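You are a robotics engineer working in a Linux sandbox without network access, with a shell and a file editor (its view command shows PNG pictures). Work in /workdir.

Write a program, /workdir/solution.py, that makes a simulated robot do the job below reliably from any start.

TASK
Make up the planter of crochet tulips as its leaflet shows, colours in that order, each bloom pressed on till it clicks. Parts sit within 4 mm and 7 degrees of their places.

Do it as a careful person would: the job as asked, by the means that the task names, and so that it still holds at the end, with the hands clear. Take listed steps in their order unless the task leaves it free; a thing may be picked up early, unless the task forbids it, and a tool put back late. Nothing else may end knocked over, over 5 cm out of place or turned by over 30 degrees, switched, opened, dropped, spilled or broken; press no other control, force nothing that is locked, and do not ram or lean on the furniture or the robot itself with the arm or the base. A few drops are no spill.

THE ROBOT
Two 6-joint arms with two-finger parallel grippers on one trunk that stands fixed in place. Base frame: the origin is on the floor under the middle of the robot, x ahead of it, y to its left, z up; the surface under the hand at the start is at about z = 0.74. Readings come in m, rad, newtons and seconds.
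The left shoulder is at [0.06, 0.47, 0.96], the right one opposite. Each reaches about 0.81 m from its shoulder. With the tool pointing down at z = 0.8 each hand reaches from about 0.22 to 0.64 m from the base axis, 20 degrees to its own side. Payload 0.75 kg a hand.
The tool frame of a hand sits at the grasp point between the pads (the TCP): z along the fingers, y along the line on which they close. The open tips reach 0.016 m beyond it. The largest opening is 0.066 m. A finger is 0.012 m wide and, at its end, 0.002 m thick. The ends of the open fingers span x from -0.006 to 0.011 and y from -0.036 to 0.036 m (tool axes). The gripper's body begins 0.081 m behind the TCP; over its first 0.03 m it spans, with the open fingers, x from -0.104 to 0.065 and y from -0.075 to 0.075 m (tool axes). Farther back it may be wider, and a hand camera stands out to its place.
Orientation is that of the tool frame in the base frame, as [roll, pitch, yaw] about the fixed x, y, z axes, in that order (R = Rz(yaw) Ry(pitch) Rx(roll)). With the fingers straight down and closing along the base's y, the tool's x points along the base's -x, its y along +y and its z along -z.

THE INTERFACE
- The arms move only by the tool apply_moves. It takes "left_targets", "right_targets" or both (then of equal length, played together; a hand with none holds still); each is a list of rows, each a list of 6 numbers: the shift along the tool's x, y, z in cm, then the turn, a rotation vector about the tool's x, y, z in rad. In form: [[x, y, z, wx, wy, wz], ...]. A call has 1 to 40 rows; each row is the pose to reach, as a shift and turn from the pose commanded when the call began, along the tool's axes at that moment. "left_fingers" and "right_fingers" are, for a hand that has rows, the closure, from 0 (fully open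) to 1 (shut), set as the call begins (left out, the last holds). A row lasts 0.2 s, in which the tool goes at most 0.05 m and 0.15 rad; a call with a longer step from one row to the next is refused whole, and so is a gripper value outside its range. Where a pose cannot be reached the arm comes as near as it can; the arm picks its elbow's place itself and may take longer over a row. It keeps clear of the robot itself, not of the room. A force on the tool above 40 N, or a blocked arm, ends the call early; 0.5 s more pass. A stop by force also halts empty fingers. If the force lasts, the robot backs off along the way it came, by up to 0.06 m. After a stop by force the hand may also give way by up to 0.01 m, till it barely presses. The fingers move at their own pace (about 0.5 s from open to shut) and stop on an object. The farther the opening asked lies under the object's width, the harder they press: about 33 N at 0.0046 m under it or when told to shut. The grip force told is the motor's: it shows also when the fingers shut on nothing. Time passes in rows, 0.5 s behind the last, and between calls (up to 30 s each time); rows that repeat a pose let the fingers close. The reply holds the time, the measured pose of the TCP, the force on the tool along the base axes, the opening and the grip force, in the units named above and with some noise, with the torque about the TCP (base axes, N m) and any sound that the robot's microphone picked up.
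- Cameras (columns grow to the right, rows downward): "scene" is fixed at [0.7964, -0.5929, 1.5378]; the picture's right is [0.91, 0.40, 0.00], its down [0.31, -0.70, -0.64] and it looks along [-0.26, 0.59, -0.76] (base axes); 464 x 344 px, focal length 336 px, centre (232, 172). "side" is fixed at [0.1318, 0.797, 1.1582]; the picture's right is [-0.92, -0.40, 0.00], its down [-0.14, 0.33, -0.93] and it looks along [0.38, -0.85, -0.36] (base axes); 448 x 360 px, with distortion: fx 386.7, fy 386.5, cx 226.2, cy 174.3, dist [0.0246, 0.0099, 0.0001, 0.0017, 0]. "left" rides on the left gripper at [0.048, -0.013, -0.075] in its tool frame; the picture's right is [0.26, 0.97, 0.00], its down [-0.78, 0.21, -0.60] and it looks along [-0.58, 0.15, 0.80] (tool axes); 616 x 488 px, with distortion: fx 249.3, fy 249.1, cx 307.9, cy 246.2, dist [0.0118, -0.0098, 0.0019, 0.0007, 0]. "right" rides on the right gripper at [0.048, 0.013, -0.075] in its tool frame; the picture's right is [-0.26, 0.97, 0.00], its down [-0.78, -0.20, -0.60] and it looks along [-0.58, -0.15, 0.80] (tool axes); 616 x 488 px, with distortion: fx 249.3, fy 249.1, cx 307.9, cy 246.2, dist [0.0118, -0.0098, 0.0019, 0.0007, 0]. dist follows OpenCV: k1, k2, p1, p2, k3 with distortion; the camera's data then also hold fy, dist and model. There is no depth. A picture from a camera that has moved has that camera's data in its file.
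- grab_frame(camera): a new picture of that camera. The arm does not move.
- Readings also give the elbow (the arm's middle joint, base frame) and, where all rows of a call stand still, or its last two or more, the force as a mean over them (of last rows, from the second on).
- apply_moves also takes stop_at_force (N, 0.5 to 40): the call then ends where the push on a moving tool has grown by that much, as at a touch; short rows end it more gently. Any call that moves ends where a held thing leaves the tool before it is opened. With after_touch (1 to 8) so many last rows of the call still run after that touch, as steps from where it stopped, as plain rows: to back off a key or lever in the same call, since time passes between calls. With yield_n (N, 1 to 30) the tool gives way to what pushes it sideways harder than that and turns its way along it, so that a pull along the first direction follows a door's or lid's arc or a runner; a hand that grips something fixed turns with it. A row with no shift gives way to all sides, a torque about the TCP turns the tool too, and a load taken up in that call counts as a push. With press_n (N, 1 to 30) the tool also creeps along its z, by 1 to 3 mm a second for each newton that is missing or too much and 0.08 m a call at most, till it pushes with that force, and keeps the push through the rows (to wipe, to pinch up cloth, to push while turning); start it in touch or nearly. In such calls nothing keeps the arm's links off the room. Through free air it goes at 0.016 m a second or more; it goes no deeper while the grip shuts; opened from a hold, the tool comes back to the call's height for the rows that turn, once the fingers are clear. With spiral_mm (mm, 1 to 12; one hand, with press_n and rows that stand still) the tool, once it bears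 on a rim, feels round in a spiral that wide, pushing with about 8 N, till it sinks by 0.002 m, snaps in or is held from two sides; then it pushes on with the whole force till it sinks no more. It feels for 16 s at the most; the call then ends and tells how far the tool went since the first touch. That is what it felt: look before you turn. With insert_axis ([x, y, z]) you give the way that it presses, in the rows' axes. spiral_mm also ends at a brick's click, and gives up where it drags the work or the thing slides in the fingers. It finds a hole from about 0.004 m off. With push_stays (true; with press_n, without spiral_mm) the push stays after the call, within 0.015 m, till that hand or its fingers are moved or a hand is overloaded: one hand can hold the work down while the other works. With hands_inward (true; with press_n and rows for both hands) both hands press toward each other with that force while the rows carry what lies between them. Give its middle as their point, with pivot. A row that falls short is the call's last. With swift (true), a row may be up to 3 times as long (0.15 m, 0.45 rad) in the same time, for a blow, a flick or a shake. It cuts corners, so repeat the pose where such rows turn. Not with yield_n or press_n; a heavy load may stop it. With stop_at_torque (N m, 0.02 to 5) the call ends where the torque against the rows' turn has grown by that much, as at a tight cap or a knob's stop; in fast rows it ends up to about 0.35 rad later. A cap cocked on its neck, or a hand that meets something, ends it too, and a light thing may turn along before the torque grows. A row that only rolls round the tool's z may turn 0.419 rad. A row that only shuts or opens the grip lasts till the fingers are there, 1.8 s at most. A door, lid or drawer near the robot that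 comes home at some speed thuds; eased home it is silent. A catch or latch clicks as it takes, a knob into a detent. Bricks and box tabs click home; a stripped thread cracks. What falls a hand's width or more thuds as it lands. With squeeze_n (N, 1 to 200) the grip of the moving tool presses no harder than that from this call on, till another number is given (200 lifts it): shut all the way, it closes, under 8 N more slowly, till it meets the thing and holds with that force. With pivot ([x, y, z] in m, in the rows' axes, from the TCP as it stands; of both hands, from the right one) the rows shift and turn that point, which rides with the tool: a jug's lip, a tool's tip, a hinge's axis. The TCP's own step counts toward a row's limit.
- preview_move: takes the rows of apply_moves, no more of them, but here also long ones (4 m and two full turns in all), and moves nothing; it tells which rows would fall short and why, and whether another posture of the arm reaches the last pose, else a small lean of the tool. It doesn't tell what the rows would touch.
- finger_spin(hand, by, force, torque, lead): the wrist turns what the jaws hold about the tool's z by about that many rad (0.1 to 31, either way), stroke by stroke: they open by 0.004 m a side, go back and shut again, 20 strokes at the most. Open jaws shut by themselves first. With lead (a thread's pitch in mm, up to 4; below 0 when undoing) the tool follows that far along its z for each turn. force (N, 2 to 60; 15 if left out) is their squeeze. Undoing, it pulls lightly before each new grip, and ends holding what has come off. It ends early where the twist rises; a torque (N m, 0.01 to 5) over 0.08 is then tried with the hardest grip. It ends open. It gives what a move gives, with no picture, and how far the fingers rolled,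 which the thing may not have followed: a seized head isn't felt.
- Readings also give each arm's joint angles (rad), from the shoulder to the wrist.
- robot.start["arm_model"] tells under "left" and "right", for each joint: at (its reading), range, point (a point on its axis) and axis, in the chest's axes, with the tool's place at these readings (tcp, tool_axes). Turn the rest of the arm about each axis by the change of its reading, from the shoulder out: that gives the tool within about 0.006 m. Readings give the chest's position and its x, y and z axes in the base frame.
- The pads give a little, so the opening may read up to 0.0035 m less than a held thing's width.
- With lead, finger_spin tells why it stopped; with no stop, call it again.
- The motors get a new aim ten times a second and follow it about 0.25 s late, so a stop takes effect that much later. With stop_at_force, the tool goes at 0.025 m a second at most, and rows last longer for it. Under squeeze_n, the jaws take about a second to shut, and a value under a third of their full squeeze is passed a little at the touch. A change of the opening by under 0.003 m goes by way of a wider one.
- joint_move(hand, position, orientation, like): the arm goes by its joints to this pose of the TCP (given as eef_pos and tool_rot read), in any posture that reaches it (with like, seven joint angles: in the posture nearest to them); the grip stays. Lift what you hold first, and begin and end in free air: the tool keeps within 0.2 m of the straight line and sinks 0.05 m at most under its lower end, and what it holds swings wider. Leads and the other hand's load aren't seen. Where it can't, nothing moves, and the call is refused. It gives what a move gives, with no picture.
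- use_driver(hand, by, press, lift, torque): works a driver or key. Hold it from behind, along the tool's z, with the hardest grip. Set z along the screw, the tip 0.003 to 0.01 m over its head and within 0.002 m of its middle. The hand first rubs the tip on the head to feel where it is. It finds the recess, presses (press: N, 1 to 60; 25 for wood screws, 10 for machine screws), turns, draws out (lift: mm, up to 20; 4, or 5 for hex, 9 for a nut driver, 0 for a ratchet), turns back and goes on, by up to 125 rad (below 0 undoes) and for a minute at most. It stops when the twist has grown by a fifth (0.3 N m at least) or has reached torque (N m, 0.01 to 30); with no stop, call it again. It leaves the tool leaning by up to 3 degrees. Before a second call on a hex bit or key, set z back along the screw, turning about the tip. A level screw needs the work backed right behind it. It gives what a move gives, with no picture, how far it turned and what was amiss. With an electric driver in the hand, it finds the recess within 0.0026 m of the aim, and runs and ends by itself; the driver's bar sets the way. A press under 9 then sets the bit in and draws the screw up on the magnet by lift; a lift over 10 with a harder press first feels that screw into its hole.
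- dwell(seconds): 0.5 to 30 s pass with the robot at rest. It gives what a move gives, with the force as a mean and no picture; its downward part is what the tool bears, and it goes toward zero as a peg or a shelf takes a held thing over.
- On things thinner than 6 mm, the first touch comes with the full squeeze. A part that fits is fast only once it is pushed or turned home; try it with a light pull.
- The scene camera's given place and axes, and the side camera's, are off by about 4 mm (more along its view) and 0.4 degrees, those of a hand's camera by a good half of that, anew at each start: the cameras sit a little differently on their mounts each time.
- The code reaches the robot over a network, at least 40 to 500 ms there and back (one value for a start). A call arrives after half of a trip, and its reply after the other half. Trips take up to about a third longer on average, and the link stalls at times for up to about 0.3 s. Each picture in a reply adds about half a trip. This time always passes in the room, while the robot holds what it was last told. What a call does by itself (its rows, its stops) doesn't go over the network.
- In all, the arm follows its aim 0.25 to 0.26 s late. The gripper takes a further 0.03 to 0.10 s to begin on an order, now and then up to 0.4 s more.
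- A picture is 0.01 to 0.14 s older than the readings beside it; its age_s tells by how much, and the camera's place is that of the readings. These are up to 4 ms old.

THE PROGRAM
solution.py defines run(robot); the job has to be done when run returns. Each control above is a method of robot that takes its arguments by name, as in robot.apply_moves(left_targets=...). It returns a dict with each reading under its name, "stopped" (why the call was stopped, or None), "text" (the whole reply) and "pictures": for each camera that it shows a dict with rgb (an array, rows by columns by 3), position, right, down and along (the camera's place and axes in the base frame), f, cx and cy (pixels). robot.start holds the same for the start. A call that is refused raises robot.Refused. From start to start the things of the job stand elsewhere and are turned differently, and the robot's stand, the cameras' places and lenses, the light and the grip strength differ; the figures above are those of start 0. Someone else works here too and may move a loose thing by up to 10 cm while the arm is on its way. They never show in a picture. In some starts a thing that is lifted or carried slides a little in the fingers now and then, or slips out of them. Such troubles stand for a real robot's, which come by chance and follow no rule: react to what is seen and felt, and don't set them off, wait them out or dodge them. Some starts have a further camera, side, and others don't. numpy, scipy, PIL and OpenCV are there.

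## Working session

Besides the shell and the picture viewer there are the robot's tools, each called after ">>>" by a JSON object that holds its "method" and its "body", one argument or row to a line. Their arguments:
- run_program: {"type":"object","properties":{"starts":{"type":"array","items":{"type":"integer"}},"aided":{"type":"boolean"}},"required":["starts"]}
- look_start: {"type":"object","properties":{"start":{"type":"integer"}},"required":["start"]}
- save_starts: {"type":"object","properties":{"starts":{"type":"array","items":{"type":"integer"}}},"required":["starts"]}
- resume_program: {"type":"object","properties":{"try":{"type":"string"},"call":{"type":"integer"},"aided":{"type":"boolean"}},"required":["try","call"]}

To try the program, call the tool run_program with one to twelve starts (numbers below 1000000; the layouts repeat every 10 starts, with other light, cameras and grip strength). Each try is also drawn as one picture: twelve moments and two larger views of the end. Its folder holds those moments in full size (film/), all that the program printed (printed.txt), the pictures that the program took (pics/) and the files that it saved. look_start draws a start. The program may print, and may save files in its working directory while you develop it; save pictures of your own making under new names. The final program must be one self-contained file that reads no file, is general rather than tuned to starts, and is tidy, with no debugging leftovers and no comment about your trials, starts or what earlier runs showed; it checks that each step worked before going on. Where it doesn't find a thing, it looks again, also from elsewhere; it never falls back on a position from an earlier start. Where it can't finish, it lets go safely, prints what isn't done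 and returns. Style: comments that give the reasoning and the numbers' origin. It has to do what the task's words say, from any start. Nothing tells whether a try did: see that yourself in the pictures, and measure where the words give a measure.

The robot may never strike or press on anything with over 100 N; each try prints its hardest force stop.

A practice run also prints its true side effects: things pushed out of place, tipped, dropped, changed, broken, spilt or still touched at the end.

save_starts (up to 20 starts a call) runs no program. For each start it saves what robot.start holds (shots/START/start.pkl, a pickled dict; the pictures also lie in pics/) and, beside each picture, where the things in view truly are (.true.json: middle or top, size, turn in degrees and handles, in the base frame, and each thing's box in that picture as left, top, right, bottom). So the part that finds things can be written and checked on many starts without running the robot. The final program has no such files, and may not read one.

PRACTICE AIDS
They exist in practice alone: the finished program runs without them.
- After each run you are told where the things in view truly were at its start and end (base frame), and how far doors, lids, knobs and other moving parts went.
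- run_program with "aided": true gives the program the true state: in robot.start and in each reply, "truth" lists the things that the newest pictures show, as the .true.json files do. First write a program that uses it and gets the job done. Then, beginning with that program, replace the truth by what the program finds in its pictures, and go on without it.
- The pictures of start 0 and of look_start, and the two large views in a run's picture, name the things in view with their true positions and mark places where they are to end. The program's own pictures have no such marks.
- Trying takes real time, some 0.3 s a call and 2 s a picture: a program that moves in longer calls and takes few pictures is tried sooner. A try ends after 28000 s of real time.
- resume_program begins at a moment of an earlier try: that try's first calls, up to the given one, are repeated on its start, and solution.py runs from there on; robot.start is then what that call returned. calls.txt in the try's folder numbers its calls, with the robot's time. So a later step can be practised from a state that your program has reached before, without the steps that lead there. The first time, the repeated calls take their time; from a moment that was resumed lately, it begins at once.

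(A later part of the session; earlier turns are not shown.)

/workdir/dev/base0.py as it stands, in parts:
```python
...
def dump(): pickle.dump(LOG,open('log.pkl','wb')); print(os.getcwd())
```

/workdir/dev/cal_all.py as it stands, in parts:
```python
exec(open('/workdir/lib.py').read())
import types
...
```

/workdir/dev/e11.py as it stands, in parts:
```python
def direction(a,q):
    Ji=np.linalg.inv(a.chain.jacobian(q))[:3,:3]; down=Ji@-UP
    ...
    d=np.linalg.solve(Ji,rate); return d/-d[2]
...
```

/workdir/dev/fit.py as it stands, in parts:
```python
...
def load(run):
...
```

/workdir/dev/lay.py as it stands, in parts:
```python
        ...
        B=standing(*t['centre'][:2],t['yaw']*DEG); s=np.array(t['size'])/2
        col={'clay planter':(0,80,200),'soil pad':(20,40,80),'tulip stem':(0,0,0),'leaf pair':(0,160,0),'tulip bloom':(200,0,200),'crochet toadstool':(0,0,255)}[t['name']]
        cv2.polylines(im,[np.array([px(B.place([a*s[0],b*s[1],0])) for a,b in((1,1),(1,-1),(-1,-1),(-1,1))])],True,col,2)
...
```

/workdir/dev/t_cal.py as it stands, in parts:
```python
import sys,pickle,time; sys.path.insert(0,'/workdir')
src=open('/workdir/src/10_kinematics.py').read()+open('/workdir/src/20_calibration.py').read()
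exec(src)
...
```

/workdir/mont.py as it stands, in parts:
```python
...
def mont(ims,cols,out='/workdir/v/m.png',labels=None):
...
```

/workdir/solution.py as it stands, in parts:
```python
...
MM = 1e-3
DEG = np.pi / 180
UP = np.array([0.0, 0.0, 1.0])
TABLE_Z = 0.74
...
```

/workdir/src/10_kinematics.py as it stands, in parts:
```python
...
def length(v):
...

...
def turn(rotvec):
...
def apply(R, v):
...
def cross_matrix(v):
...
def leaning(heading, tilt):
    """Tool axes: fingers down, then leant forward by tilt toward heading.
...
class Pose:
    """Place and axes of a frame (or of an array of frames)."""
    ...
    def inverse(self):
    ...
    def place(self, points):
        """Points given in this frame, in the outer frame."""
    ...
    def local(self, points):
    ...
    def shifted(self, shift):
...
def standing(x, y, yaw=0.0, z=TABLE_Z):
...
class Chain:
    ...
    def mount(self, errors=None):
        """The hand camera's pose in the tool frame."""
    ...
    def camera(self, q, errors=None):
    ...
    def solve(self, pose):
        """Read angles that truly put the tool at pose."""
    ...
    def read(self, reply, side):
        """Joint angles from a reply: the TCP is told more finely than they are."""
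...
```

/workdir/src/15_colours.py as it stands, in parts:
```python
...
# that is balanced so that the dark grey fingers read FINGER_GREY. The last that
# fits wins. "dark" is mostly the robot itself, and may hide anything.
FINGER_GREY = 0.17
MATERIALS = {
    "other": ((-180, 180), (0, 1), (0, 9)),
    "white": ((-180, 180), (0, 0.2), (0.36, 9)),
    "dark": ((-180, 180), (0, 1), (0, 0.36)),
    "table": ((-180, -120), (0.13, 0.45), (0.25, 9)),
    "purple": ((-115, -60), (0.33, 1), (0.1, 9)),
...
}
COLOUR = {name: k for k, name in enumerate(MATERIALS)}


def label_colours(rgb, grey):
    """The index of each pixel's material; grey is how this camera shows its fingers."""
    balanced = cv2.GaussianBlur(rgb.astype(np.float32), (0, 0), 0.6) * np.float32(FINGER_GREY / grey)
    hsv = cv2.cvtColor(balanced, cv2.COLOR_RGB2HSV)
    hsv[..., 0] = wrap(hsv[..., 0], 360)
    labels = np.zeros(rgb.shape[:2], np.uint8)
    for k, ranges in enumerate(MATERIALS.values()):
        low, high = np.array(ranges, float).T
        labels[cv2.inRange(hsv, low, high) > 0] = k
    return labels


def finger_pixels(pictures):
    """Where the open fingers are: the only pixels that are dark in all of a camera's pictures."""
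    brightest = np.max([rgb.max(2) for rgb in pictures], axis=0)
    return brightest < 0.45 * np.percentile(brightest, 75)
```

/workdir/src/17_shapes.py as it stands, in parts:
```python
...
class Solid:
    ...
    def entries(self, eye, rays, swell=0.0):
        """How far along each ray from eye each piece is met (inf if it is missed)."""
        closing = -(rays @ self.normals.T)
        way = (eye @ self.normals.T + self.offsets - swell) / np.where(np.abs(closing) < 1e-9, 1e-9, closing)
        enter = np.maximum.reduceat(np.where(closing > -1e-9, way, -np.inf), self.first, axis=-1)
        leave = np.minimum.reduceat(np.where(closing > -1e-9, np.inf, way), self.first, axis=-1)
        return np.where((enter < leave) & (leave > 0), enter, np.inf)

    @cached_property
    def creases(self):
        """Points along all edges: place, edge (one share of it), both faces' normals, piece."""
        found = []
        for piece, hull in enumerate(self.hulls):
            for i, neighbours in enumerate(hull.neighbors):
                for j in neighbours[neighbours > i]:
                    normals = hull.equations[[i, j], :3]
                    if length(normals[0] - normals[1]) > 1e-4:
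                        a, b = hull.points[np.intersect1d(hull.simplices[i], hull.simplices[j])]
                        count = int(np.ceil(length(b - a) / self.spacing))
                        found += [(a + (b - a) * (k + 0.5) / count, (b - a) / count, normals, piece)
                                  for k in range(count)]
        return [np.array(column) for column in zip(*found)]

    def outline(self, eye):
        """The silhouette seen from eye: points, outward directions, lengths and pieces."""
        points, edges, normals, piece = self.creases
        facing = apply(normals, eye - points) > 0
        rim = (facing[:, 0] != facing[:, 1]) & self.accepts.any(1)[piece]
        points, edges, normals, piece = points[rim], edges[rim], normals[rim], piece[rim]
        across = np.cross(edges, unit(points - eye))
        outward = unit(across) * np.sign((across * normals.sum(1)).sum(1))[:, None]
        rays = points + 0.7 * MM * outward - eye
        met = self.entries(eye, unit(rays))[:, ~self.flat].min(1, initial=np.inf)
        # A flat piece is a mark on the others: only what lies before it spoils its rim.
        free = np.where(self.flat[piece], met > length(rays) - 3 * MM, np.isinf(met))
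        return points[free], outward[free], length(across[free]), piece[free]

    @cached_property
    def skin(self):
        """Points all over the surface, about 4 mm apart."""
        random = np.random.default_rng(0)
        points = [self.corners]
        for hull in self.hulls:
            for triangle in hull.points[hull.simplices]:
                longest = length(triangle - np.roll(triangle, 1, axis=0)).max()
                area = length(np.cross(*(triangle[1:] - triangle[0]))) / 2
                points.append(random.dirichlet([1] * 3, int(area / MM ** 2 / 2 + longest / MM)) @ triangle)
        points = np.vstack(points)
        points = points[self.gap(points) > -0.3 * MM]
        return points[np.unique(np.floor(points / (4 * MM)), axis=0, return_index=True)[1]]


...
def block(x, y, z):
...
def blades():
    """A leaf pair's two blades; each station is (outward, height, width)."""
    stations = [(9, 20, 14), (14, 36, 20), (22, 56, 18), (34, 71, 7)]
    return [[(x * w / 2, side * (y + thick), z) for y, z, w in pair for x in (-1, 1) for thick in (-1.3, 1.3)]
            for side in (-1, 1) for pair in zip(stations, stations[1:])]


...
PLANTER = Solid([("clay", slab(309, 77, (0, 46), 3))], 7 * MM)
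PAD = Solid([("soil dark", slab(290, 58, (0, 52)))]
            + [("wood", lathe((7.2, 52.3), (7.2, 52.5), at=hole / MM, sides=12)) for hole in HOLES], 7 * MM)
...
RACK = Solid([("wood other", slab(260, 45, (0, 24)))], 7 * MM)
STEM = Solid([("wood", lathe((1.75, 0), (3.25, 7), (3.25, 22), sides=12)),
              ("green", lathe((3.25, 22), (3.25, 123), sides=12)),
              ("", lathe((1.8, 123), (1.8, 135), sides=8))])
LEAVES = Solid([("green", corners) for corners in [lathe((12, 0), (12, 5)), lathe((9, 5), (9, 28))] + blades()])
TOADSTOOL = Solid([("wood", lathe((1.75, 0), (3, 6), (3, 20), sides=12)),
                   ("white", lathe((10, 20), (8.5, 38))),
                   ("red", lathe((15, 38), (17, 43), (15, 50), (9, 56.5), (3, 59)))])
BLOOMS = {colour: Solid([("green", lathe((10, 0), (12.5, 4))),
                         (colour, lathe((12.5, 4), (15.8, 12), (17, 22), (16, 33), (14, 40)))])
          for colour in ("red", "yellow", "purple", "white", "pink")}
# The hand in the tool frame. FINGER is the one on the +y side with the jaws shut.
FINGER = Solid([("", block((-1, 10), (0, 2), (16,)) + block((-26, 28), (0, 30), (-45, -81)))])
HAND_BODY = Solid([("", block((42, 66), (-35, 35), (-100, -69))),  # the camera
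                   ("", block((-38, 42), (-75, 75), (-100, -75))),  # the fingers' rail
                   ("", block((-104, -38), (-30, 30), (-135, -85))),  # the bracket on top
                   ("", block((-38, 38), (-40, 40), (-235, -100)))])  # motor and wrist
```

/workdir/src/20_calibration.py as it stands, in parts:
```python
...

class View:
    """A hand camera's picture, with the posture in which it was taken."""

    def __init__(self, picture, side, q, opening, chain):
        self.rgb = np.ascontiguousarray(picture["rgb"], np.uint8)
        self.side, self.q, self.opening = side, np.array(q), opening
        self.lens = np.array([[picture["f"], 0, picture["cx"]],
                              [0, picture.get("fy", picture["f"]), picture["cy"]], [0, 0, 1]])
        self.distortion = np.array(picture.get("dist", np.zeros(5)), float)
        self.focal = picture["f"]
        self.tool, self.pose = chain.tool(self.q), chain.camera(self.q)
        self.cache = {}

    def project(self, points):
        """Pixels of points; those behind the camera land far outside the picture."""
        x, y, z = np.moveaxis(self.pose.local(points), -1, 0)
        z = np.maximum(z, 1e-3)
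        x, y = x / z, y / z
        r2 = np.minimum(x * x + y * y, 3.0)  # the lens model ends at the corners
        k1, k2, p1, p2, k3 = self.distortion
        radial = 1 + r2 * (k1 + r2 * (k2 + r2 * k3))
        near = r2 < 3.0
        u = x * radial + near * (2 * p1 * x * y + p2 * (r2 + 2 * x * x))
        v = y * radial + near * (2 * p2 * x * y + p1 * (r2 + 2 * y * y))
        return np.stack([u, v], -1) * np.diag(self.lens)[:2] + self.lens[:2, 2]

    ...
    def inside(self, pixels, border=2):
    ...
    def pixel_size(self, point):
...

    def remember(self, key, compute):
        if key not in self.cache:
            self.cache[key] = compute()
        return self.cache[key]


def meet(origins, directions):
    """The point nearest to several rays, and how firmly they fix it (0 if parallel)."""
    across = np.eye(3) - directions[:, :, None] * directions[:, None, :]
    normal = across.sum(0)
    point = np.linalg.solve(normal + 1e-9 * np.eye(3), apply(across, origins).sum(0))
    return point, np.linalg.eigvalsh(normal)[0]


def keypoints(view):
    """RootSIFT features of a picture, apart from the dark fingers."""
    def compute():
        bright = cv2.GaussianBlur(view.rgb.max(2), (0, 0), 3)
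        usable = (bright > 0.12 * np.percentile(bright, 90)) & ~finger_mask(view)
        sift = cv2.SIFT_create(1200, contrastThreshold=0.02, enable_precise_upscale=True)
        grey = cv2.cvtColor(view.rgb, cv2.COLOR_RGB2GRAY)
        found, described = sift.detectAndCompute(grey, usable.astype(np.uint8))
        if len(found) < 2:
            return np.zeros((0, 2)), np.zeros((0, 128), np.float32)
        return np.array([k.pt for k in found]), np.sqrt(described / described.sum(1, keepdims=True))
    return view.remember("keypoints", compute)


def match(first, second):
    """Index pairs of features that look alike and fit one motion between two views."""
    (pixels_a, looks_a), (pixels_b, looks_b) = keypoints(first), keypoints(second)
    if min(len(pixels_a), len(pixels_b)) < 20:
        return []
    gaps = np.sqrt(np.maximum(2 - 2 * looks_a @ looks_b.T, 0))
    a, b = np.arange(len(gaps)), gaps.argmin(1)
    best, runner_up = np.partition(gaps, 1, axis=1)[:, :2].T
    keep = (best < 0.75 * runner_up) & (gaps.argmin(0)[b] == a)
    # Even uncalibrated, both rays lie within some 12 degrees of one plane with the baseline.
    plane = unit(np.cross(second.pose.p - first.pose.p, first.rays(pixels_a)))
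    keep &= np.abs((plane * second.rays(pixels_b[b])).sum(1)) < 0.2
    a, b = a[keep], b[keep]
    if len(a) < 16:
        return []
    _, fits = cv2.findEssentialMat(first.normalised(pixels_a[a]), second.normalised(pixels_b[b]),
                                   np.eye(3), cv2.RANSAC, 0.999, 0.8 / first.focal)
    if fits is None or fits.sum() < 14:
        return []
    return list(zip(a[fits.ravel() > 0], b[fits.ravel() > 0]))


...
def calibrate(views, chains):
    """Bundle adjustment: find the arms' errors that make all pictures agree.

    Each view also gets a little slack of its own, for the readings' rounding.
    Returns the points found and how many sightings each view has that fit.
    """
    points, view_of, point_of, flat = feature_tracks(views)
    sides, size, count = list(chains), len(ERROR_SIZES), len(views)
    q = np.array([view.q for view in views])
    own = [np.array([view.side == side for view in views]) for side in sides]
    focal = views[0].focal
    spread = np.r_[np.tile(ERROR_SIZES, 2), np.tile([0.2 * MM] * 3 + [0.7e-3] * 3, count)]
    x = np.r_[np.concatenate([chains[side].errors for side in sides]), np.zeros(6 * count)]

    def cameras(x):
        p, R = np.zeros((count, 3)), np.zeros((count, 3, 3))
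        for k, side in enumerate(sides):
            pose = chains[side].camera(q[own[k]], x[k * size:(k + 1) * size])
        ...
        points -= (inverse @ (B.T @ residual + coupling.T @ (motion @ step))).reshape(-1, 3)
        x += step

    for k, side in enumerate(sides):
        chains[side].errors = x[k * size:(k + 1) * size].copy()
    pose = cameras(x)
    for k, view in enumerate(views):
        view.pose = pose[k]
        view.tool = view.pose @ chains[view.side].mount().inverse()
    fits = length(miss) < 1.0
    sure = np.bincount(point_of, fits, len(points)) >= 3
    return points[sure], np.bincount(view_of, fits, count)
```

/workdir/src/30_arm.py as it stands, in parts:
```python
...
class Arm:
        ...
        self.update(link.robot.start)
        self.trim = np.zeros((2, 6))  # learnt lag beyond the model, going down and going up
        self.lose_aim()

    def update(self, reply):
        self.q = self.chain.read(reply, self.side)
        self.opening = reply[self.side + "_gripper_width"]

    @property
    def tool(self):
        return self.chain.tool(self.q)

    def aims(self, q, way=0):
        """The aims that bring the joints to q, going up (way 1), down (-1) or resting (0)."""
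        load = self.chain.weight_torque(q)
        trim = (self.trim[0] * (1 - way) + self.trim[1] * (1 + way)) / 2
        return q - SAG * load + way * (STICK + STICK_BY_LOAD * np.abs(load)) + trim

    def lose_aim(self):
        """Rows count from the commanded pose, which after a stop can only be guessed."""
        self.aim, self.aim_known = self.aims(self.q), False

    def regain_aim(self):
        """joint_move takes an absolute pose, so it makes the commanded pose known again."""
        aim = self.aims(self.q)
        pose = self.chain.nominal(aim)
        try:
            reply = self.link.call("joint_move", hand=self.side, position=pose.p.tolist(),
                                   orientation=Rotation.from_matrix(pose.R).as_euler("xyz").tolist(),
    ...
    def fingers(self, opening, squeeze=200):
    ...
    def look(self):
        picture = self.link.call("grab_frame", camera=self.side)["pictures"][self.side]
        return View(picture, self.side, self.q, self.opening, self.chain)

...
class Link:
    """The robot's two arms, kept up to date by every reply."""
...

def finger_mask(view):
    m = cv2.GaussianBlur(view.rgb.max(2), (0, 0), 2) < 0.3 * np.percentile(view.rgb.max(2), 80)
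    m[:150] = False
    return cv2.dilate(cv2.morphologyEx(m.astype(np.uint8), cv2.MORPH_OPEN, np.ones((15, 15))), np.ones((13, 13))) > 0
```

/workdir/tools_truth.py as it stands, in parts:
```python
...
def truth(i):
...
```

View /workdir/v/m.png

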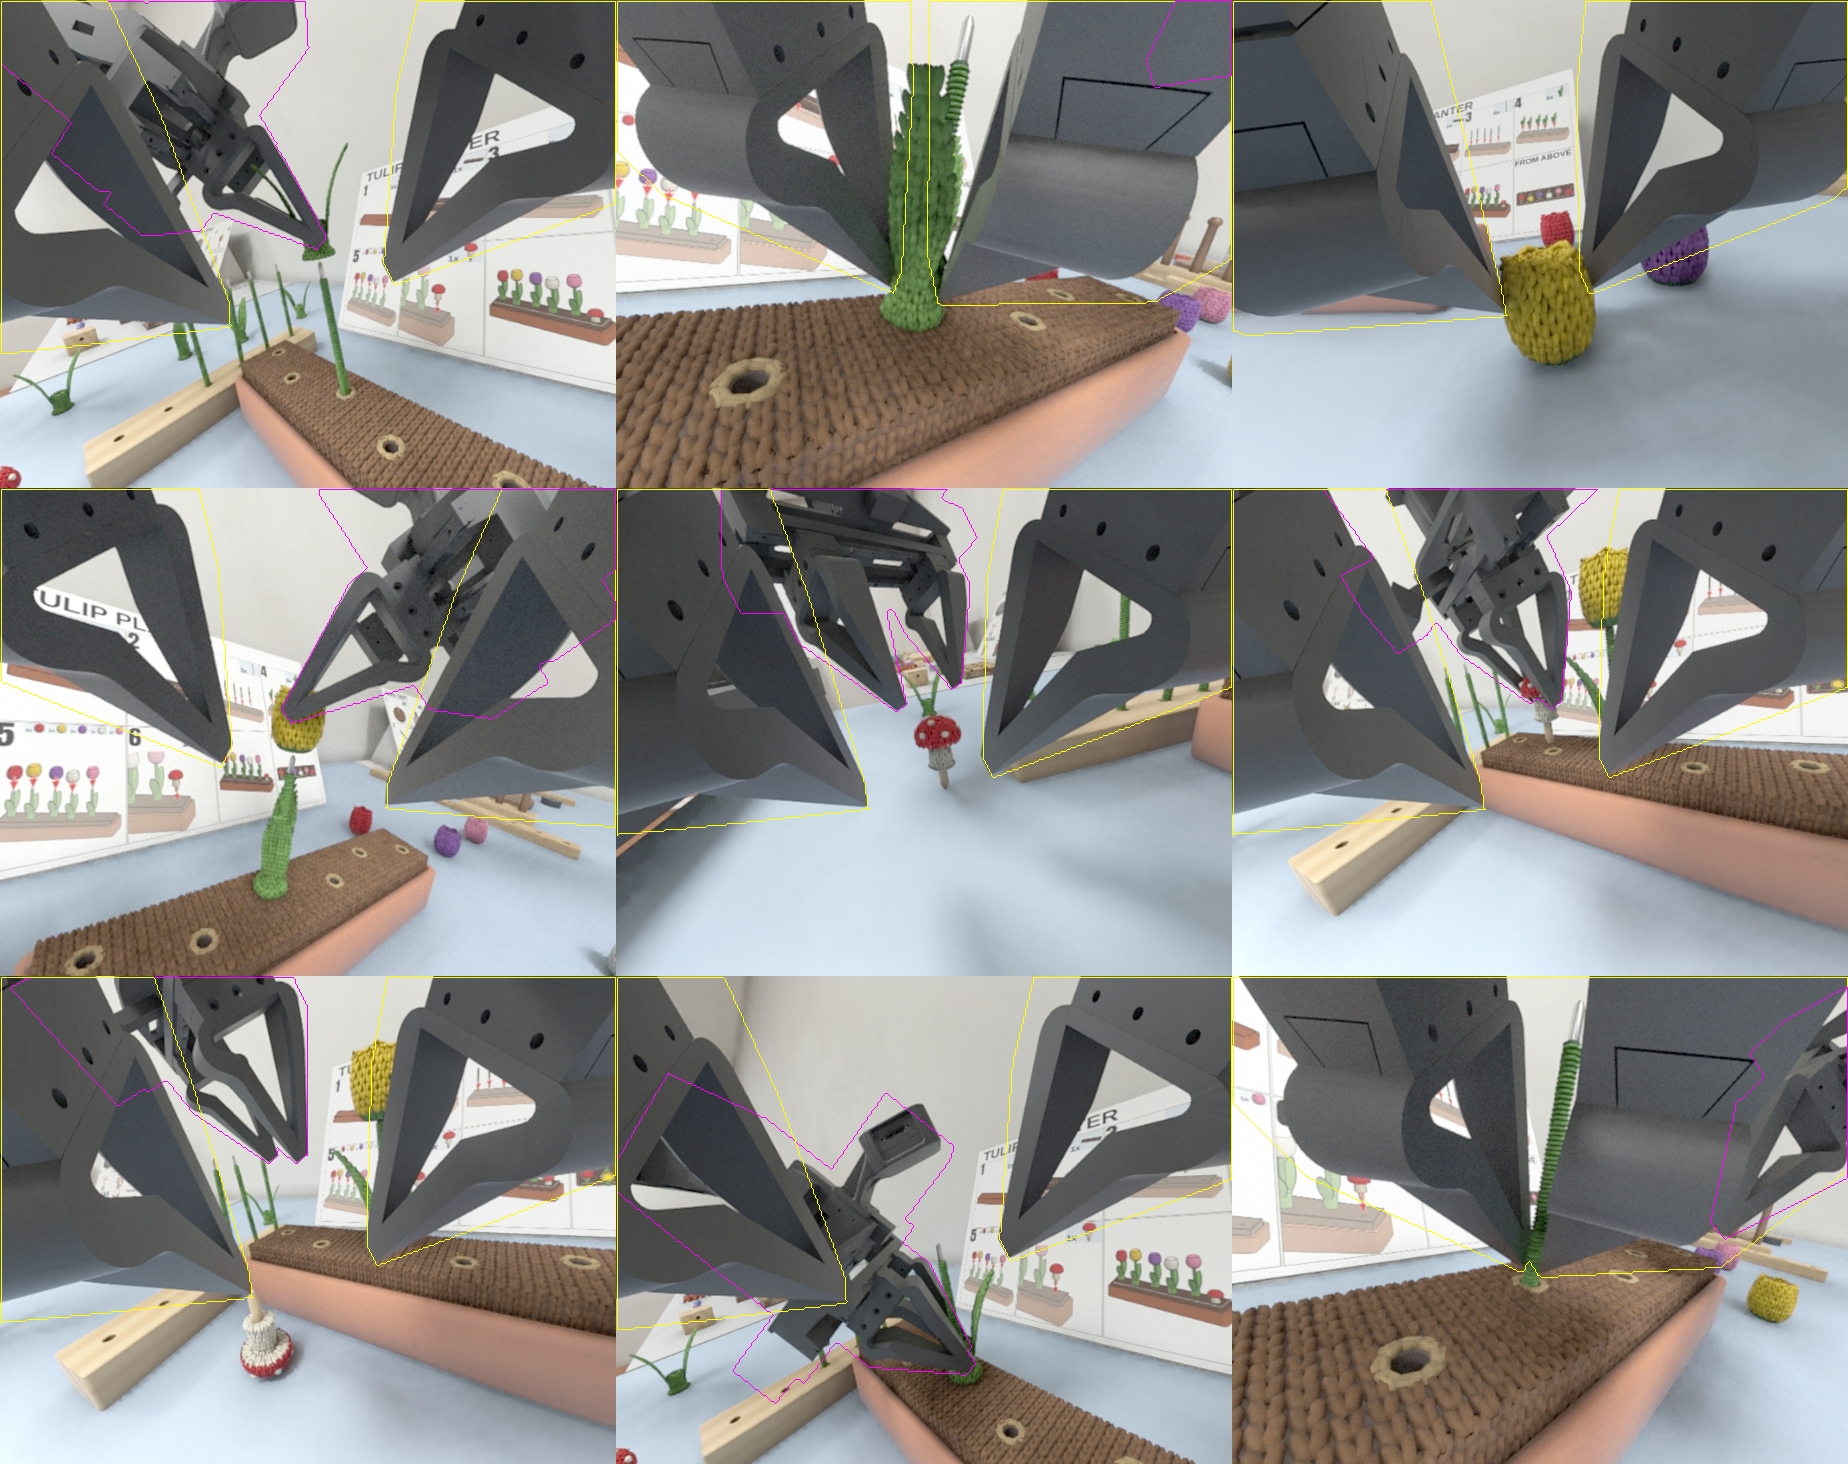

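```bash
cd /workdir && python3 - <<'EOF'
s=open('src/17_shapes.py').read()
s=s.replace('block((-1, 10), (0, 2), (16,)) + block((-26, 28), (0, 30), (-45, -81)))])','block((-1, 10), (0, 2), (16, 8)) + block((-26, 27), (3, 29), (-45, -81)))])')
s+='''

def hand_entry(tool, opening, eye, rays, swell=0.0, body=True):
    """How far along each ray from eye a hand is met (inf if it is missed)."""
    eye, rays = tool.local(eye), rays @ tool.R
    met = [FINGER.entries(eye * mirror - [0, opening / 2, 0], rays * mirror, swell)
           for mirror in np.array([[1, 1, 1], [1, -1, 1]])]
    return np.concatenate(met + [HAND_BODY.entries(eye, rays, swell)] * body, axis=-1).min(-1)
'''
open('src/17_shapes.py','w').write(s)

s=open('src/15_colours.py').read()
s=s.replace('''COLOUR = {name: k for k, name in enumerate(MATERIALS)}''','''COLOUR = {name: k for k, name in enumerate([*MATERIALS, "hidden"])}''')
s=s.replace('''fits wins. "dark" is mostly the robot itself, and may hide anything.''','''fits wins.''')
s=s.replace('''def label_colours(rgb, grey):
    """The index of each pixel's material; grey is how this camera shows its fingers."""''','''def label_colours(rgb, grey, hands):
    """The index of each pixel's material.

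    grey is how this camera shows its fingers; hands masks where a hand may be.
    """''')
s=s.replace('''    return labels
''','''    labels[rgb.min(2) > 247] = COLOUR["white"]  # burnt out, so without a hue
    labels[hands & (hsv[..., 2] < 0.55) & (labels <= COLOUR["table"])] = COLOUR["hidden"]
    return labels
''')
open('src/15_colours.py','w').write(s)

s=open('src/20_calibration.py').read()
a=s.index('class View:'); b=s.index('    def project(self')
s=s[:a]+'''class View:
    """A hand camera's picture, with the postures in which it was taken."""

    def __init__(self, picture, arm, other):
        self.rgb = np.ascontiguousarray(picture["rgb"], np.uint8)
        self.arm, self.q, self.opening = arm, arm.q.copy(), arm.opening
        self.other = other, other.q.copy(), other.opening
        self.lens = np.array([[picture["f"], 0, picture["cx"]],
                              [0, picture.get("fy", picture["f"]), picture["cy"]], [0, 0, 1]])
        self.distortion = np.array(picture.get("dist", np.zeros(5)), float)
        self.focal = picture["f"]
        self.pose = arm.chain.camera(self.q)

'''+s[b:]
a=s.index('    def remember(self'); b=s.index('def meet(')
s=s[:a]+'''    @cached_property
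    def hands(self):
        """Mask of the pixels that may show a hand."""
        height, width = self.rgb.shape[:2]
        rows, columns = np.mgrid[1.5:height:4, 1.5:width:4]
        rays = self.rays(np.stack([columns, rows], -1))
        own = self.pose @ self.arm.chain.mount().inverse()
        other, q, opening = self.other
        met = np.minimum(hand_entry(own, self.opening, self.pose.p, rays, 1 * MM, body=False),
                         hand_entry(other.chain.tool(q), opening, self.pose.p, rays, 2 * MM))
        coarse = np.isfinite(met).reshape(rows.shape).astype(np.float32)
        return cv2.resize(coarse, (width, height)) > 0.1

    @cached_property
    def labels(self):
        return label_colours(self.rgb, self.arm.grey, self.hands)

    def labels_at(self, pixels):
        height, width = self.labels.shape
        u, v = np.moveaxis(np.clip(pixels + 0.5, 0, (width - 1, height - 1)).astype(int), -1, 0)
        return np.where(self.inside(pixels), self.labels[v, u], COLOUR["hidden"])

    def colours_at(self, pixels):
        """Colours at a table (rows by columns) of pixel positions."""
        return cv2.remap(self.rgb.astype(np.float32), pixels.astype(np.float32), None, cv2.INTER_LINEAR)

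    @cached_property
    def keypoints(self):
        """Pixels and looks (RootSIFT) of the features of the room."""
        bright = cv2.GaussianBlur(self.rgb.max(2), (0, 0), 3)
        usable = (bright > 0.12 * np.percentile(bright, 90)) & ~self.arm.finger_pixels
        sift = cv2.SIFT_create(1200, contrastThreshold=0.02, enable_precise_upscale=True)
        found, looks = sift.detectAndCompute(cv2.cvtColor(self.rgb, cv2.COLOR_RGB2GRAY), usable.astype(np.uint8))
        if len(found) < 2:
            return np.zeros((0, 2)), np.zeros((0, 128), np.float32)
        return np.array([k.pt for k in found]), np.sqrt(looks / looks.sum(1, keepdims=True))


'''+s[b:]
a=s.index('def keypoints(view)'); b=s.index('def match(')
s=s[:a]+s[b:]
s=s.replace('keypoints(first), keypoints(second)','first.keypoints, second.keypoints').replace('keypoints(view)','view.keypoints')
s=s.replace('view.side == side','view.arm.side == side')
s=s.replace('''        view.tool = view.pose @ chains[view.side].mount().inverse()
''','')
s=s.rstrip('\n')+'\n'
open('src/20_calibration.py','w').write(s)

s=open('src/30_arm.py').read()
s=s.replace('return View(picture, self.side, self.q, self.opening, self.chain)','return View(picture, self, self.other)')
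s=s.replace('''    def aims(self, q, way=0):''','''    @property
    def other(self):
        return next(arm for arm in self.link.arms.values() if arm is not self)

    def learn_camera(self, views):
        """Find the fingers in this camera's pictures; they are its grey card."""
        brightest = np.max([view.rgb.max(2) for view in views], axis=0)
        always_dark = (brightest < 0.45 * np.percentile(brightest, 75)).astype(np.uint8)
        core = cv2.erode(always_dark, np.ones((9, 9))) > 0
        self.grey = np.mean([view.rgb[core].mean(0) for view in views], axis=0)
        self.finger_pixels = cv2.dilate(always_dark, np.ones((13, 13))) > 0

    def aims(self, q, way=0):''')
s=s[:s.index('\n\ndef finger_mask')]
open('src/30_arm.py','w').write('\n\n'+s.strip('\n')+'\n')
s=open('src/15_colours.py').read()
s=s[:s.index('\n\ndef finger_pixels')]
open('src/15_colours.py','w').write(s.rstrip('\n')+'\n')
s=open('src/20_calibration.py').read()
open('src/20_calibration.py','w').write('\n\n'+s.strip('\n')+'\n')
EOF
cat > lib.py <<'EOF'
import sys,glob,pickle,time,types,os; sys.path.insert(0,'/workdir')
for _f in sorted(glob.glob('/workdir/src/*.py')): exec(compile(open(_f).read(),_f,'exec'))
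from mont import mont
from tools_truth import truth
np.set_printoptions(precision=2,suppress=True,linewidth=170)
def toview(d,link):
    v=View.__new__(View); v.__dict__.update({k:x for k,x in d.items() if k not in('hands','cache','tool')}); v.pose=Pose(*d['pose']); v.arm=link.arms[d['side']]; o=v.arm.other
    v.other=(o,o.chain.solve(Pose(np.array([0.30,np.sign(o.chain.shoulder[1])*0.5,1.05]),leaning(0,0.1))),.066)
    if 'hands' in d:
        p,R,op=d['hands'][o.side]; v.other=(o,o.chain.solve(Pose(p,R)),op); v.tools={s:Pose(*h[:2]) for s,h in d['hands'].items()}
    return v
def bgr(v,rot=True): return np.ascontiguousarray(v.rgb[::-1,::-1,::-1] if rot else v.rgb[...,::-1])
def survey(n):
    d=pickle.load(open(f'/workdir/data/cal{n}.pkl','rb'))
    link=Link(types.SimpleNamespace(start=d['start']))
    for s,a in link.arms.items(): a.chain.errors=d['errors'][s]
    V=[toview(x,link) for x in d['views']]
    for a in link.arms.values(): a.learn_camera([v for v in V if v.arm is a])
    return link,V,d['points']
PAL={'other':(128,128,0),'white':(255,255,255),'dark':(60,60,60),'table':(120,160,220),'purple':(140,0,220),'pink':(255,130,200),'soil':(110,60,10),'clay':(255,110,40),'wood':(240,210,140),'red':(255,0,0),'yellow':(255,240,0),'green':(0,190,0),'hidden':(0,0,0)}
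def labim(L): return np.array([PAL[k][::-1] for k in COLOUR],np.uint8)[L]
def crop(v,gs,px=300,c=None,half=None,gamma=.7,lab=False,found=True):
    """zoom on guesses with model outline (cyan) and found edges (magenta)"""
    if c is None: c=gs[0].pose.place(gs[0].shape.corners).mean(0)
    if half is None: half=length(gs[0].pose.place(gs[0].shape.corners)-c).max()*1.2
    uv=v.project(c); h=half/v.pixel_size(c); k=px/(2*h)
    M=np.array([[-k,0,px/2+k*uv[0]],[0,-k,px/2+k*uv[1]]])
    im=cv2.warpAffine(labim(v.labels) if lab else (255*(v.rgb[...,::-1]/255.)**gamma).astype(np.uint8),M,(px,px),flags=cv2.INTER_NEAREST if lab else cv2.INTER_CUBIC)
    def dots(P,col):
        for x,y in v.project(P)@M[:,:2].T+M[:,2]:
            if 0<=x<px and 0<=y<px: cv2.circle(im,(int(x*4),int(y*4)),4,col,-1,cv2.LINE_AA,2)
    for g in gs:
        P=g.shape.outline(g.pose.local(v.pose.p))[0]
        if len(P): dots(g.pose.place(P),(255,255,0))
        if found:
            e=trace(g,v,2*MM,True); ok=np.isfinite(e.offset)
            if ok.any(): dots(e.points[ok]+e.outward[ok]*e.offset[ok,None],(255,0,255))
    return im
EOF
cat > src/40_fitting.py <<'EOF'


# ----------------------------------------------------------------------------
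# Measuring parts: their outlines are fitted to the colour edges in the pictures
# ----------------------------------------------------------------------------

@dataclass
class Guess:
    """Where a shape is thought to be, and by how much that may be off.

    spread holds the likely shifts along and turns about the axes of frame
    (by default the base's axes at the shape's origin).
    """
    shape: Solid
    pose: Pose
    spread: np.ndarray
    frame: Pose = None
    agreement: float = 0.0  # after a fit: the share of its outline that the pictures confirm
    shown: float = 0.0  # and how long the confirmed outline is, in all views together
    covariance: np.ndarray = None

    def __post_init__(self):
        self.frame = self.frame or Pose(self.pose.p, np.eye(3))

    def doubt(self, point):
        """After a fit: the standard error of a point of the shape, in the worst level direction."""
        lever = self.frame.local(self.pose.place(point))
        J = (self.frame.R @ np.c_[np.eye(3), -cross_matrix(lever)])[:2]
        return np.sqrt(np.linalg.eigvalsh(J @ self.covariance @ J.T)[-1])


def spread(shift_mm, turn_degrees):
    return np.r_[np.broadcast_to(shift_mm, 3) * MM, np.broadcast_to(turn_degrees, 3) * DEG]


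@dataclass
class Trace:
    """The part of an outline that no hand hides, and how far out its edge is seen (or nan)."""
    points: np.ndarray
    outward: np.ndarray
    span: np.ndarray
    pixel: np.ndarray
    offset: np.ndarray


def trace(guess, view, reach, fine):
    """Look across the outline, up to reach each way, for where the piece's colour ends."""
    points, outward, span, piece = guess.shape.outline(guess.pose.local(view.pose.p))
    points, outward = guess.pose.place(points), outward @ guess.pose.R.T
    pixel, at = view.pixel_size(points), view.project(points)
    across = (view.project(points + 0.1 * MM * outward) - at) / (0.1 * MM)
    pace = np.maximum(reach / 10, 0.45 * pixel)
    ticks = np.arange(-14.5, 15)
    labels = view.labels_at(at[:, None] + (pace[:, None] * ticks)[..., None] * across[:, None])
    own, hidden = guess.shape.accepts[piece[:, None], labels], labels == COLOUR["hidden"]

    def windows(flags):
        return np.lib.stride_tricks.sliding_window_view(flags, 5, axis=1).mean(-1)

    places = ticks[5:-4] - 0.5
    drop = windows(own)[:, :-5] - windows(own)[:, 5:] - 2 * windows(hidden)[:, 5:]
    best = (drop - 0.02 * np.abs(places)).argmax(1)
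    found = drop[np.arange(len(best)), best] > 0.5
    offset = np.where(found, places[best] * pace, np.nan)
    if fine and found.any():
        offset[found] = sharpen(view, at[found], across[found], offset[found])
    plain = found | ~hidden[:, 10:20].any(1)
    return Trace(points[plain], outward[plain], span[plain], pixel[plain], offset[plain])


def sharpen(view, at, across, offset):
    """Place edges to a fraction of a pixel: add up how much of the inner colour lies across each."""
    ticks = np.linspace(-2.75, 2.75, 12)
    pixel = 1 / length(across)
    for _ in range(3):
        places = offset[:, None] + pixel[:, None] * ticks
        colours = view.colours_at(at[:, None] + places[..., None] * across[:, None])
        outer = colours[:, -2:].mean(1)
        contrast = colours[:, :2].mean(1) - outer
        share = apply(colours[:, 2:-2] - outer[:, None], contrast) / (length(contrast)[:, None] ** 2 + 1)
        offset = offset + pixel * np.clip((np.clip(share, -0.2, 1.2) - 0.5).sum(1) / 2, -1, 1)
    return np.where(length(contrast) > 12, offset, np.nan)


def fit(guesses, views, reach=8 * MM):
    """Move the guesses till their outlines lie on the edges in all views.

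    Each view may turn by the 2 mrad that calibration leaves open. Shapes that are
    fitted together share that error, so it drops out of the way between them.
    """
    count = 6 * len(guesses)
    scale = np.r_[np.concatenate([guess.spread for guess in guesses]), [2e-3] * 3 * len(views)]
    starts, x = [guess.frame.inverse() @ guess.pose for guess in guesses], np.zeros(len(scale))
    reaches = list(reach * 0.7 ** np.arange(max(np.log(reach / (2 * MM)) / np.log(1 / 0.7), 1))) + [0] * 3
    for reach in reaches:
        normal, slope = np.diag(scale ** -2), -x / scale ** 2
        for k, guess in enumerate(guesses):
            seen = guess.shown = 0.0
            for j, view in enumerate(views):
                edge = trace(guess, view, max(reach, 2 * MM), fine=not reach)
                seen += edge.span.sum()
                found = np.isfinite(edge.offset)
                points, outward, span = edge.points[found], edge.outward[found], edge.span[found]
                facing = outward @ guess.frame.R
                J = np.c_[facing, np.cross(guess.frame.local(points) - x[6 * k:6 * k + 3], facing),
                          np.cross(points - view.pose.p, outward)]
                index = np.r_[6 * k:6 * k + 6, count + 3 * j:count + 3 * j + 3]
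                miss = edge.offset[found] - J[:, 6:] @ x[index[6:]]
                # An edge is good to half a pixel, and stitches make it 0.4 mm rough.
                noise = np.hypot(0.5 * edge.pixel[found], 0.4 * MM)
                weight = span / (4 * MM) / noise ** 2 / (1 + (miss / (1.5 * noise + reach / 2)) ** 2) ** 2
                normal[np.ix_(index, index)] += J.T * weight @ J
                slope[index] += J.T * weight @ miss
                guess.shown += span[np.abs(miss) < 2 * noise].sum()
            guess.agreement = guess.shown / (seen + 10 * MM)
        covariance = np.linalg.inv(normal)
        x += covariance @ slope
        for k, guess in enumerate(guesses):
            own = slice(6 * k, 6 * k + 6)
            guess.pose = guess.frame @ Pose(x[own][:3], turn(x[own][3:])) @ starts[k]
            guess.covariance = covariance[own, own]
EOF
cat > src/45_finding.py <<'EOF'


# ----------------------------------------------------------------------------
# Finding parts anywhere on the table
# ----------------------------------------------------------------------------

class Slices:
    """What some views say about level slices of the space above the table.

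    A point is inside a part if most views show the part's colour there. A view
    that shows the table there tells strongly that it is empty, while any other
    colour may just be something in front.
    """
    CELL = 3 * MM

    def __init__(self, views, low=(0.17, -0.55), high=(0.82, 0.68)):
        self.views, self.counts = views, {}
        self.cells = np.stack(np.meshgrid(*map(np.arange, low, high, [self.CELL] * 2), indexing="ij"), -1)

    def support(self, height, accepts):
        if height not in self.counts:
            points = np.insert(self.cells, 2, TABLE_Z + height, axis=-1)
            labels = np.array([view.labels_at(view.project(points)) for view in self.views], np.uint8)
            self.counts[height] = np.stack([(labels == k).sum(0, np.uint8) for k in COLOUR.values()], -1)
        against = np.array([{"table": 2.0, "hidden": 0.0}.get(name, 0.5) for name in COLOUR]) * ~accepts
        votes = self.counts[height] @ accepts.astype(np.float32)
        return (votes / (votes + self.counts[height] @ against + 0.5)).astype(np.float32)

    def candidates(self, shape, rest, yaws, count):
        """The likeliest poses of a shape that lies as in rest, turned by one of the yaws."""
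        heights = rest.place(shape.skin)[:, 2]
        heights = np.unique(np.maximum(np.round(np.percentile(heights, [25, 50, 75]) / (4 * MM)), 1)) * 4 * MM
        radius = int(length(rest.place(shape.corners)[:, :2]).max() / self.CELL) + 5
        patch = np.stack(np.meshgrid(*[np.arange(-radius, radius + 1) * self.CELL] * 2, indexing="ij"), -1)
        scores = np.zeros((len(yaws),) + self.cells.shape[:2], np.float32)
        for height in heights:
            gaps = shape.gaps(rest.local(np.insert(patch, 2, height, axis=-1)))
            core, ring = gaps.min(-1) < 0.5 * MM, np.abs(gaps.min(-1) - 9 * MM) < 3 * MM
            support = self.support(height, shape.accepts[gaps.argmin(-1)[core]].any(0))
            stencil = (core / max(core.sum(), 1) - ring / ring.sum()).astype(np.float32) / len(heights)
            for score, yaw in zip(scores, yaws):
                turning = cv2.getRotationMatrix2D((radius, radius), yaw / DEG, 1)
                score += cv2.filter2D(support, -1, cv2.warpAffine(stencil, turning, stencil.shape))
        best = scores.max(0)
        peaks = np.argwhere((best == ndimage.maximum_filter(best, 7)) & (best > 0.12))
        peaks = peaks[np.argsort(-best[tuple(peaks.T)])][:count]
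        return [standing(*self.cells[i, j], yaws[scores[:, i, j].argmax()]) @ rest for i, j in peaks], best[tuple(peaks.T)]
EOF
cat > /tmp/c6.py <<'EOF'
exec(open('/workdir/lib.py').read())
I=Pose(np.zeros(3),np.eye(3))
for n in map(int,sys.argv[1:]):
    link,V,P=survey(n); T=truth(n); S=Slices(V); t0=time.time()
    for name,tn,shape,rest,yaws,count,sp in [('planter','clay planter',PLANTER,I,np.arange(0,180,3),2,spread([10,10,4],[.5,.5,5])),('pad','soil pad',PAD,I,np.arange(0,180,3),2,spread([10,10,4],[.5,.5,5])),('rack','x',RACK,I,np.arange(0,180,3),2,spread([10,10,4],[.5,.5,5])),
        ('stem','tulip stem',STEM,I.shifted(UP*.006),[0],8,spread([8,8,4],[4,4,1])),('leaf','leaf pair',LEAVES,I,np.arange(0,180,10),8,spread([8,8,4],[.5,.5,15])),('toad','crochet toadstool',TOADSTOOL,I,[0],2,spread([8,8,4],[.5,.5,1]))]+[(c,'tulip bloom',b,I,[0],2,spread([8,8,4],[.5,.5,1])) for c,b in BLOOMS.items()]:
        C,sc=S.candidates(shape,rest,np.array(yaws)*DEG,count); out=[]
        for c,s in zip(C,sc):
            g=Guess(shape,c,sp); fit([g],V); ctr=g.pose.place([0,0,shape.corners[:,2].max()/2])
            d=min([ctr-t['centre'] for t in T if t['name']==tn]+[np.ones(3)],key=length)
            out.append(f"[{s:.2f} a{g.agreement:.2f} "+(str((d/MM).round().astype(int)).replace('  ',' ') if length(d)<.02 else '@%.2f,%.2f'%tuple(ctr[:2]))+']')
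        print(n,name,*out)
    print(time.time()-t0)
EOF
export OMP_NUM_THREADS=1 OPENBLAS_NUM_THREADS=1; python3 /tmp/c6.py 3 12
```

```text
3 planter [0.53 a0.79 [-1 3 -8]] [0.17 a0.05 @0.67,0.05]
3 pad [0.61 a0.83 [-5 1 -5]] [0.20 a0.07 @0.56,-0.54]
3 rack [0.65 a0.60 @0.50,0.34] [0.60 a0.38 @0.76,-0.36]
3 stem [0.52 a0.48 [-4 2 -6]] [0.50 a0.47 [-5 2 -7]] [0.50 a0.45 [-5 2 -6]] [0.49 a0.48 [-5 1 -6]] [0.46 a0.48 [-5 1 -6]] [0.23 a0.09 @0.53,0.44] [0.21 a0.09 @0.57,0.42] [0.21 a0.06 @0.41,0.57]
3 leaf [0.55 a0.71 [-3 1 -5]] [0.52 a0.65 [-3 3 -5]] [0.51 a0.79 [-2 1 -6]] [0.49 a0.72 [-4 3 -4]] [0.43 a0.50 [-4 5 -6]] [0.28 a0.18 @0.45,0.60] [0.21 a0.23 @0.72,0.44] [0.16 a0.20 @0.81,0.51]
3 toad [0.54 a0.59 [-5 1 -1]] [0.20 a0.50 @0.28,0.04]
3 red [0.71 a0.78 [-6 1 -2]] [0.31 a0.27 @0.51,0.22]
3 yellow [0.75 a0.78 [-7 0 -2]]
3 purple [0.82 a0.79 [-7 0 -1]]
3 white [0.79 a0.64 @0.55,-0.11] [0.27 a0.19 @0.74,-0.06]
3 pink [0.74 a0.78 @0.32,0.13]
9.790794134140015
12 planter [0.56 a0.56 [ 2 7 -7]] [0.14 a0.11 @0.56,0.06]
12 pad [0.54 a0.84 [ 6 7 -6]] [0.30 a0.33 @0.14,-0.49]
12 rack [0.67 a0.44 @0.51,0.28] [0.51 a0.36 @0.77,-0.44]
12 stem [0.59 a0.53 [ 1 9 -7]] [0.54 a0.48 [ 1 8 -6]] [0.53 a0.48 [ 2 9 -6]] [0.53 a0.51 [ 1 7 -6]] [0.53 a0.50 [ 2 7 -6]] [0.25 a0.09 @0.24,0.25] [0.25 a0.13 @0.50,0.39] [0.24 a0.16 @0.64,0.42]
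12 leaf [0.60 a0.84 [ 3 9 -4]] [0.58 a0.79 [ 0 7 -4]] [0.58 a0.72 [ 0 9 -5]] [0.55 a0.85 [ 2 5 -2]] [0.55 a0.83 [ 0 11 -6]] [0.18 a0.10 @0.21,0.25] [0.16 a0.10 @0.20,0.22] [0.15 a0.13 @0.21,0.27]
12 toad [0.56 a0.66 [ 0 10 -3]] [0.23 a0.48 @0.60,0.07]
12 red [0.77 a0.76 [ 3 8 -4]] [0.29 a0.32 @0.71,0.37]
12 yellow [0.76 a0.78 [ 6 10 -5]]
12 purple [0.80 a0.76 [ 7 9 -4]]
12 white [0.74 a0.66 @0.49,-0.29] [0.27 a0.18 @0.31,0.67]
12 pink [0.74 a0.72 @0.74,-0.21]
9.05207347869873
```

```bash
cd /workdir && cat > /tmp/c7.py <<'EOF'
exec(open('/workdir/lib.py').read())
I=Pose(np.zeros(3),np.eye(3))
out={}
for n in map(int,sys.argv[1:]):
    link,V,P=survey(n); S=Slices(V); G={}
    for name,shape,rest,yaws,count,sp in [('planter',PLANTER,I,np.arange(0,180,3),1,spread([10,10,6],[.5,.5,5])),('pad',PAD,I,np.arange(0,180,3),1,spread([10,10,6],[.5,.5,5])),('rack',RACK,I,np.arange(0,180,3),1,spread([10,10,6],[.5,.5,5])),
        ('stem',STEM,I.shifted(UP*.006),[0],5,spread([8,8,6],[4,4,1])),('leaf',LEAVES,I,np.arange(0,180,10),5,spread([8,8,6],[.5,.5,15])),('toad',TOADSTOOL,I,[0],1,spread([8,8,6],[.5,.5,1]))]+[(c,b,I,[0],1,spread([8,8,6],[.5,.5,1])) for c,b in BLOOMS.items()]:
        C,sc=S.candidates(shape,rest,np.array(yaws)*DEG,count); G[name]=[]
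        for c in C:
            g=Guess(shape,c,sp); fit([g],V); G[name].append((g.pose.p,g.pose.R))
    pickle.dump(G,open(f'data/poses{n}.pkl','wb'))
EOF
export OMP_NUM_THREADS=1 OPENBLAS_NUM_THREADS=1; python3 /tmp/c7.py 1 2 3 4 5 6 & python3 /tmp/c7.py 7 8 9 10 12 17; wait
cat > /tmp/c8.py <<'EOF'
exec(open('/workdir/lib.py').read())
link,V,P=survey(3); G=pickle.load(open('data/poses3.pkl','rb')); ims=[]
for name,shape in [('planter',PLANTER),('pad',PAD),('rack',RACK)]:
    g=Guess(shape,Pose(*G[name][0]),spread(3,1)); fit([g],V,4*MM)
    W=sorted(V,key=lambda v:-trace(g,v,2*MM,True).span.sum()/v.pixel_size(g.pose.p))[:6:2]
    ims+=[crop(v,[g],600,half=.17)[100:500] for v in W]
mont(ims,3)
EOF
python3 /tmp/c8.py
```

```text
(no output)
```

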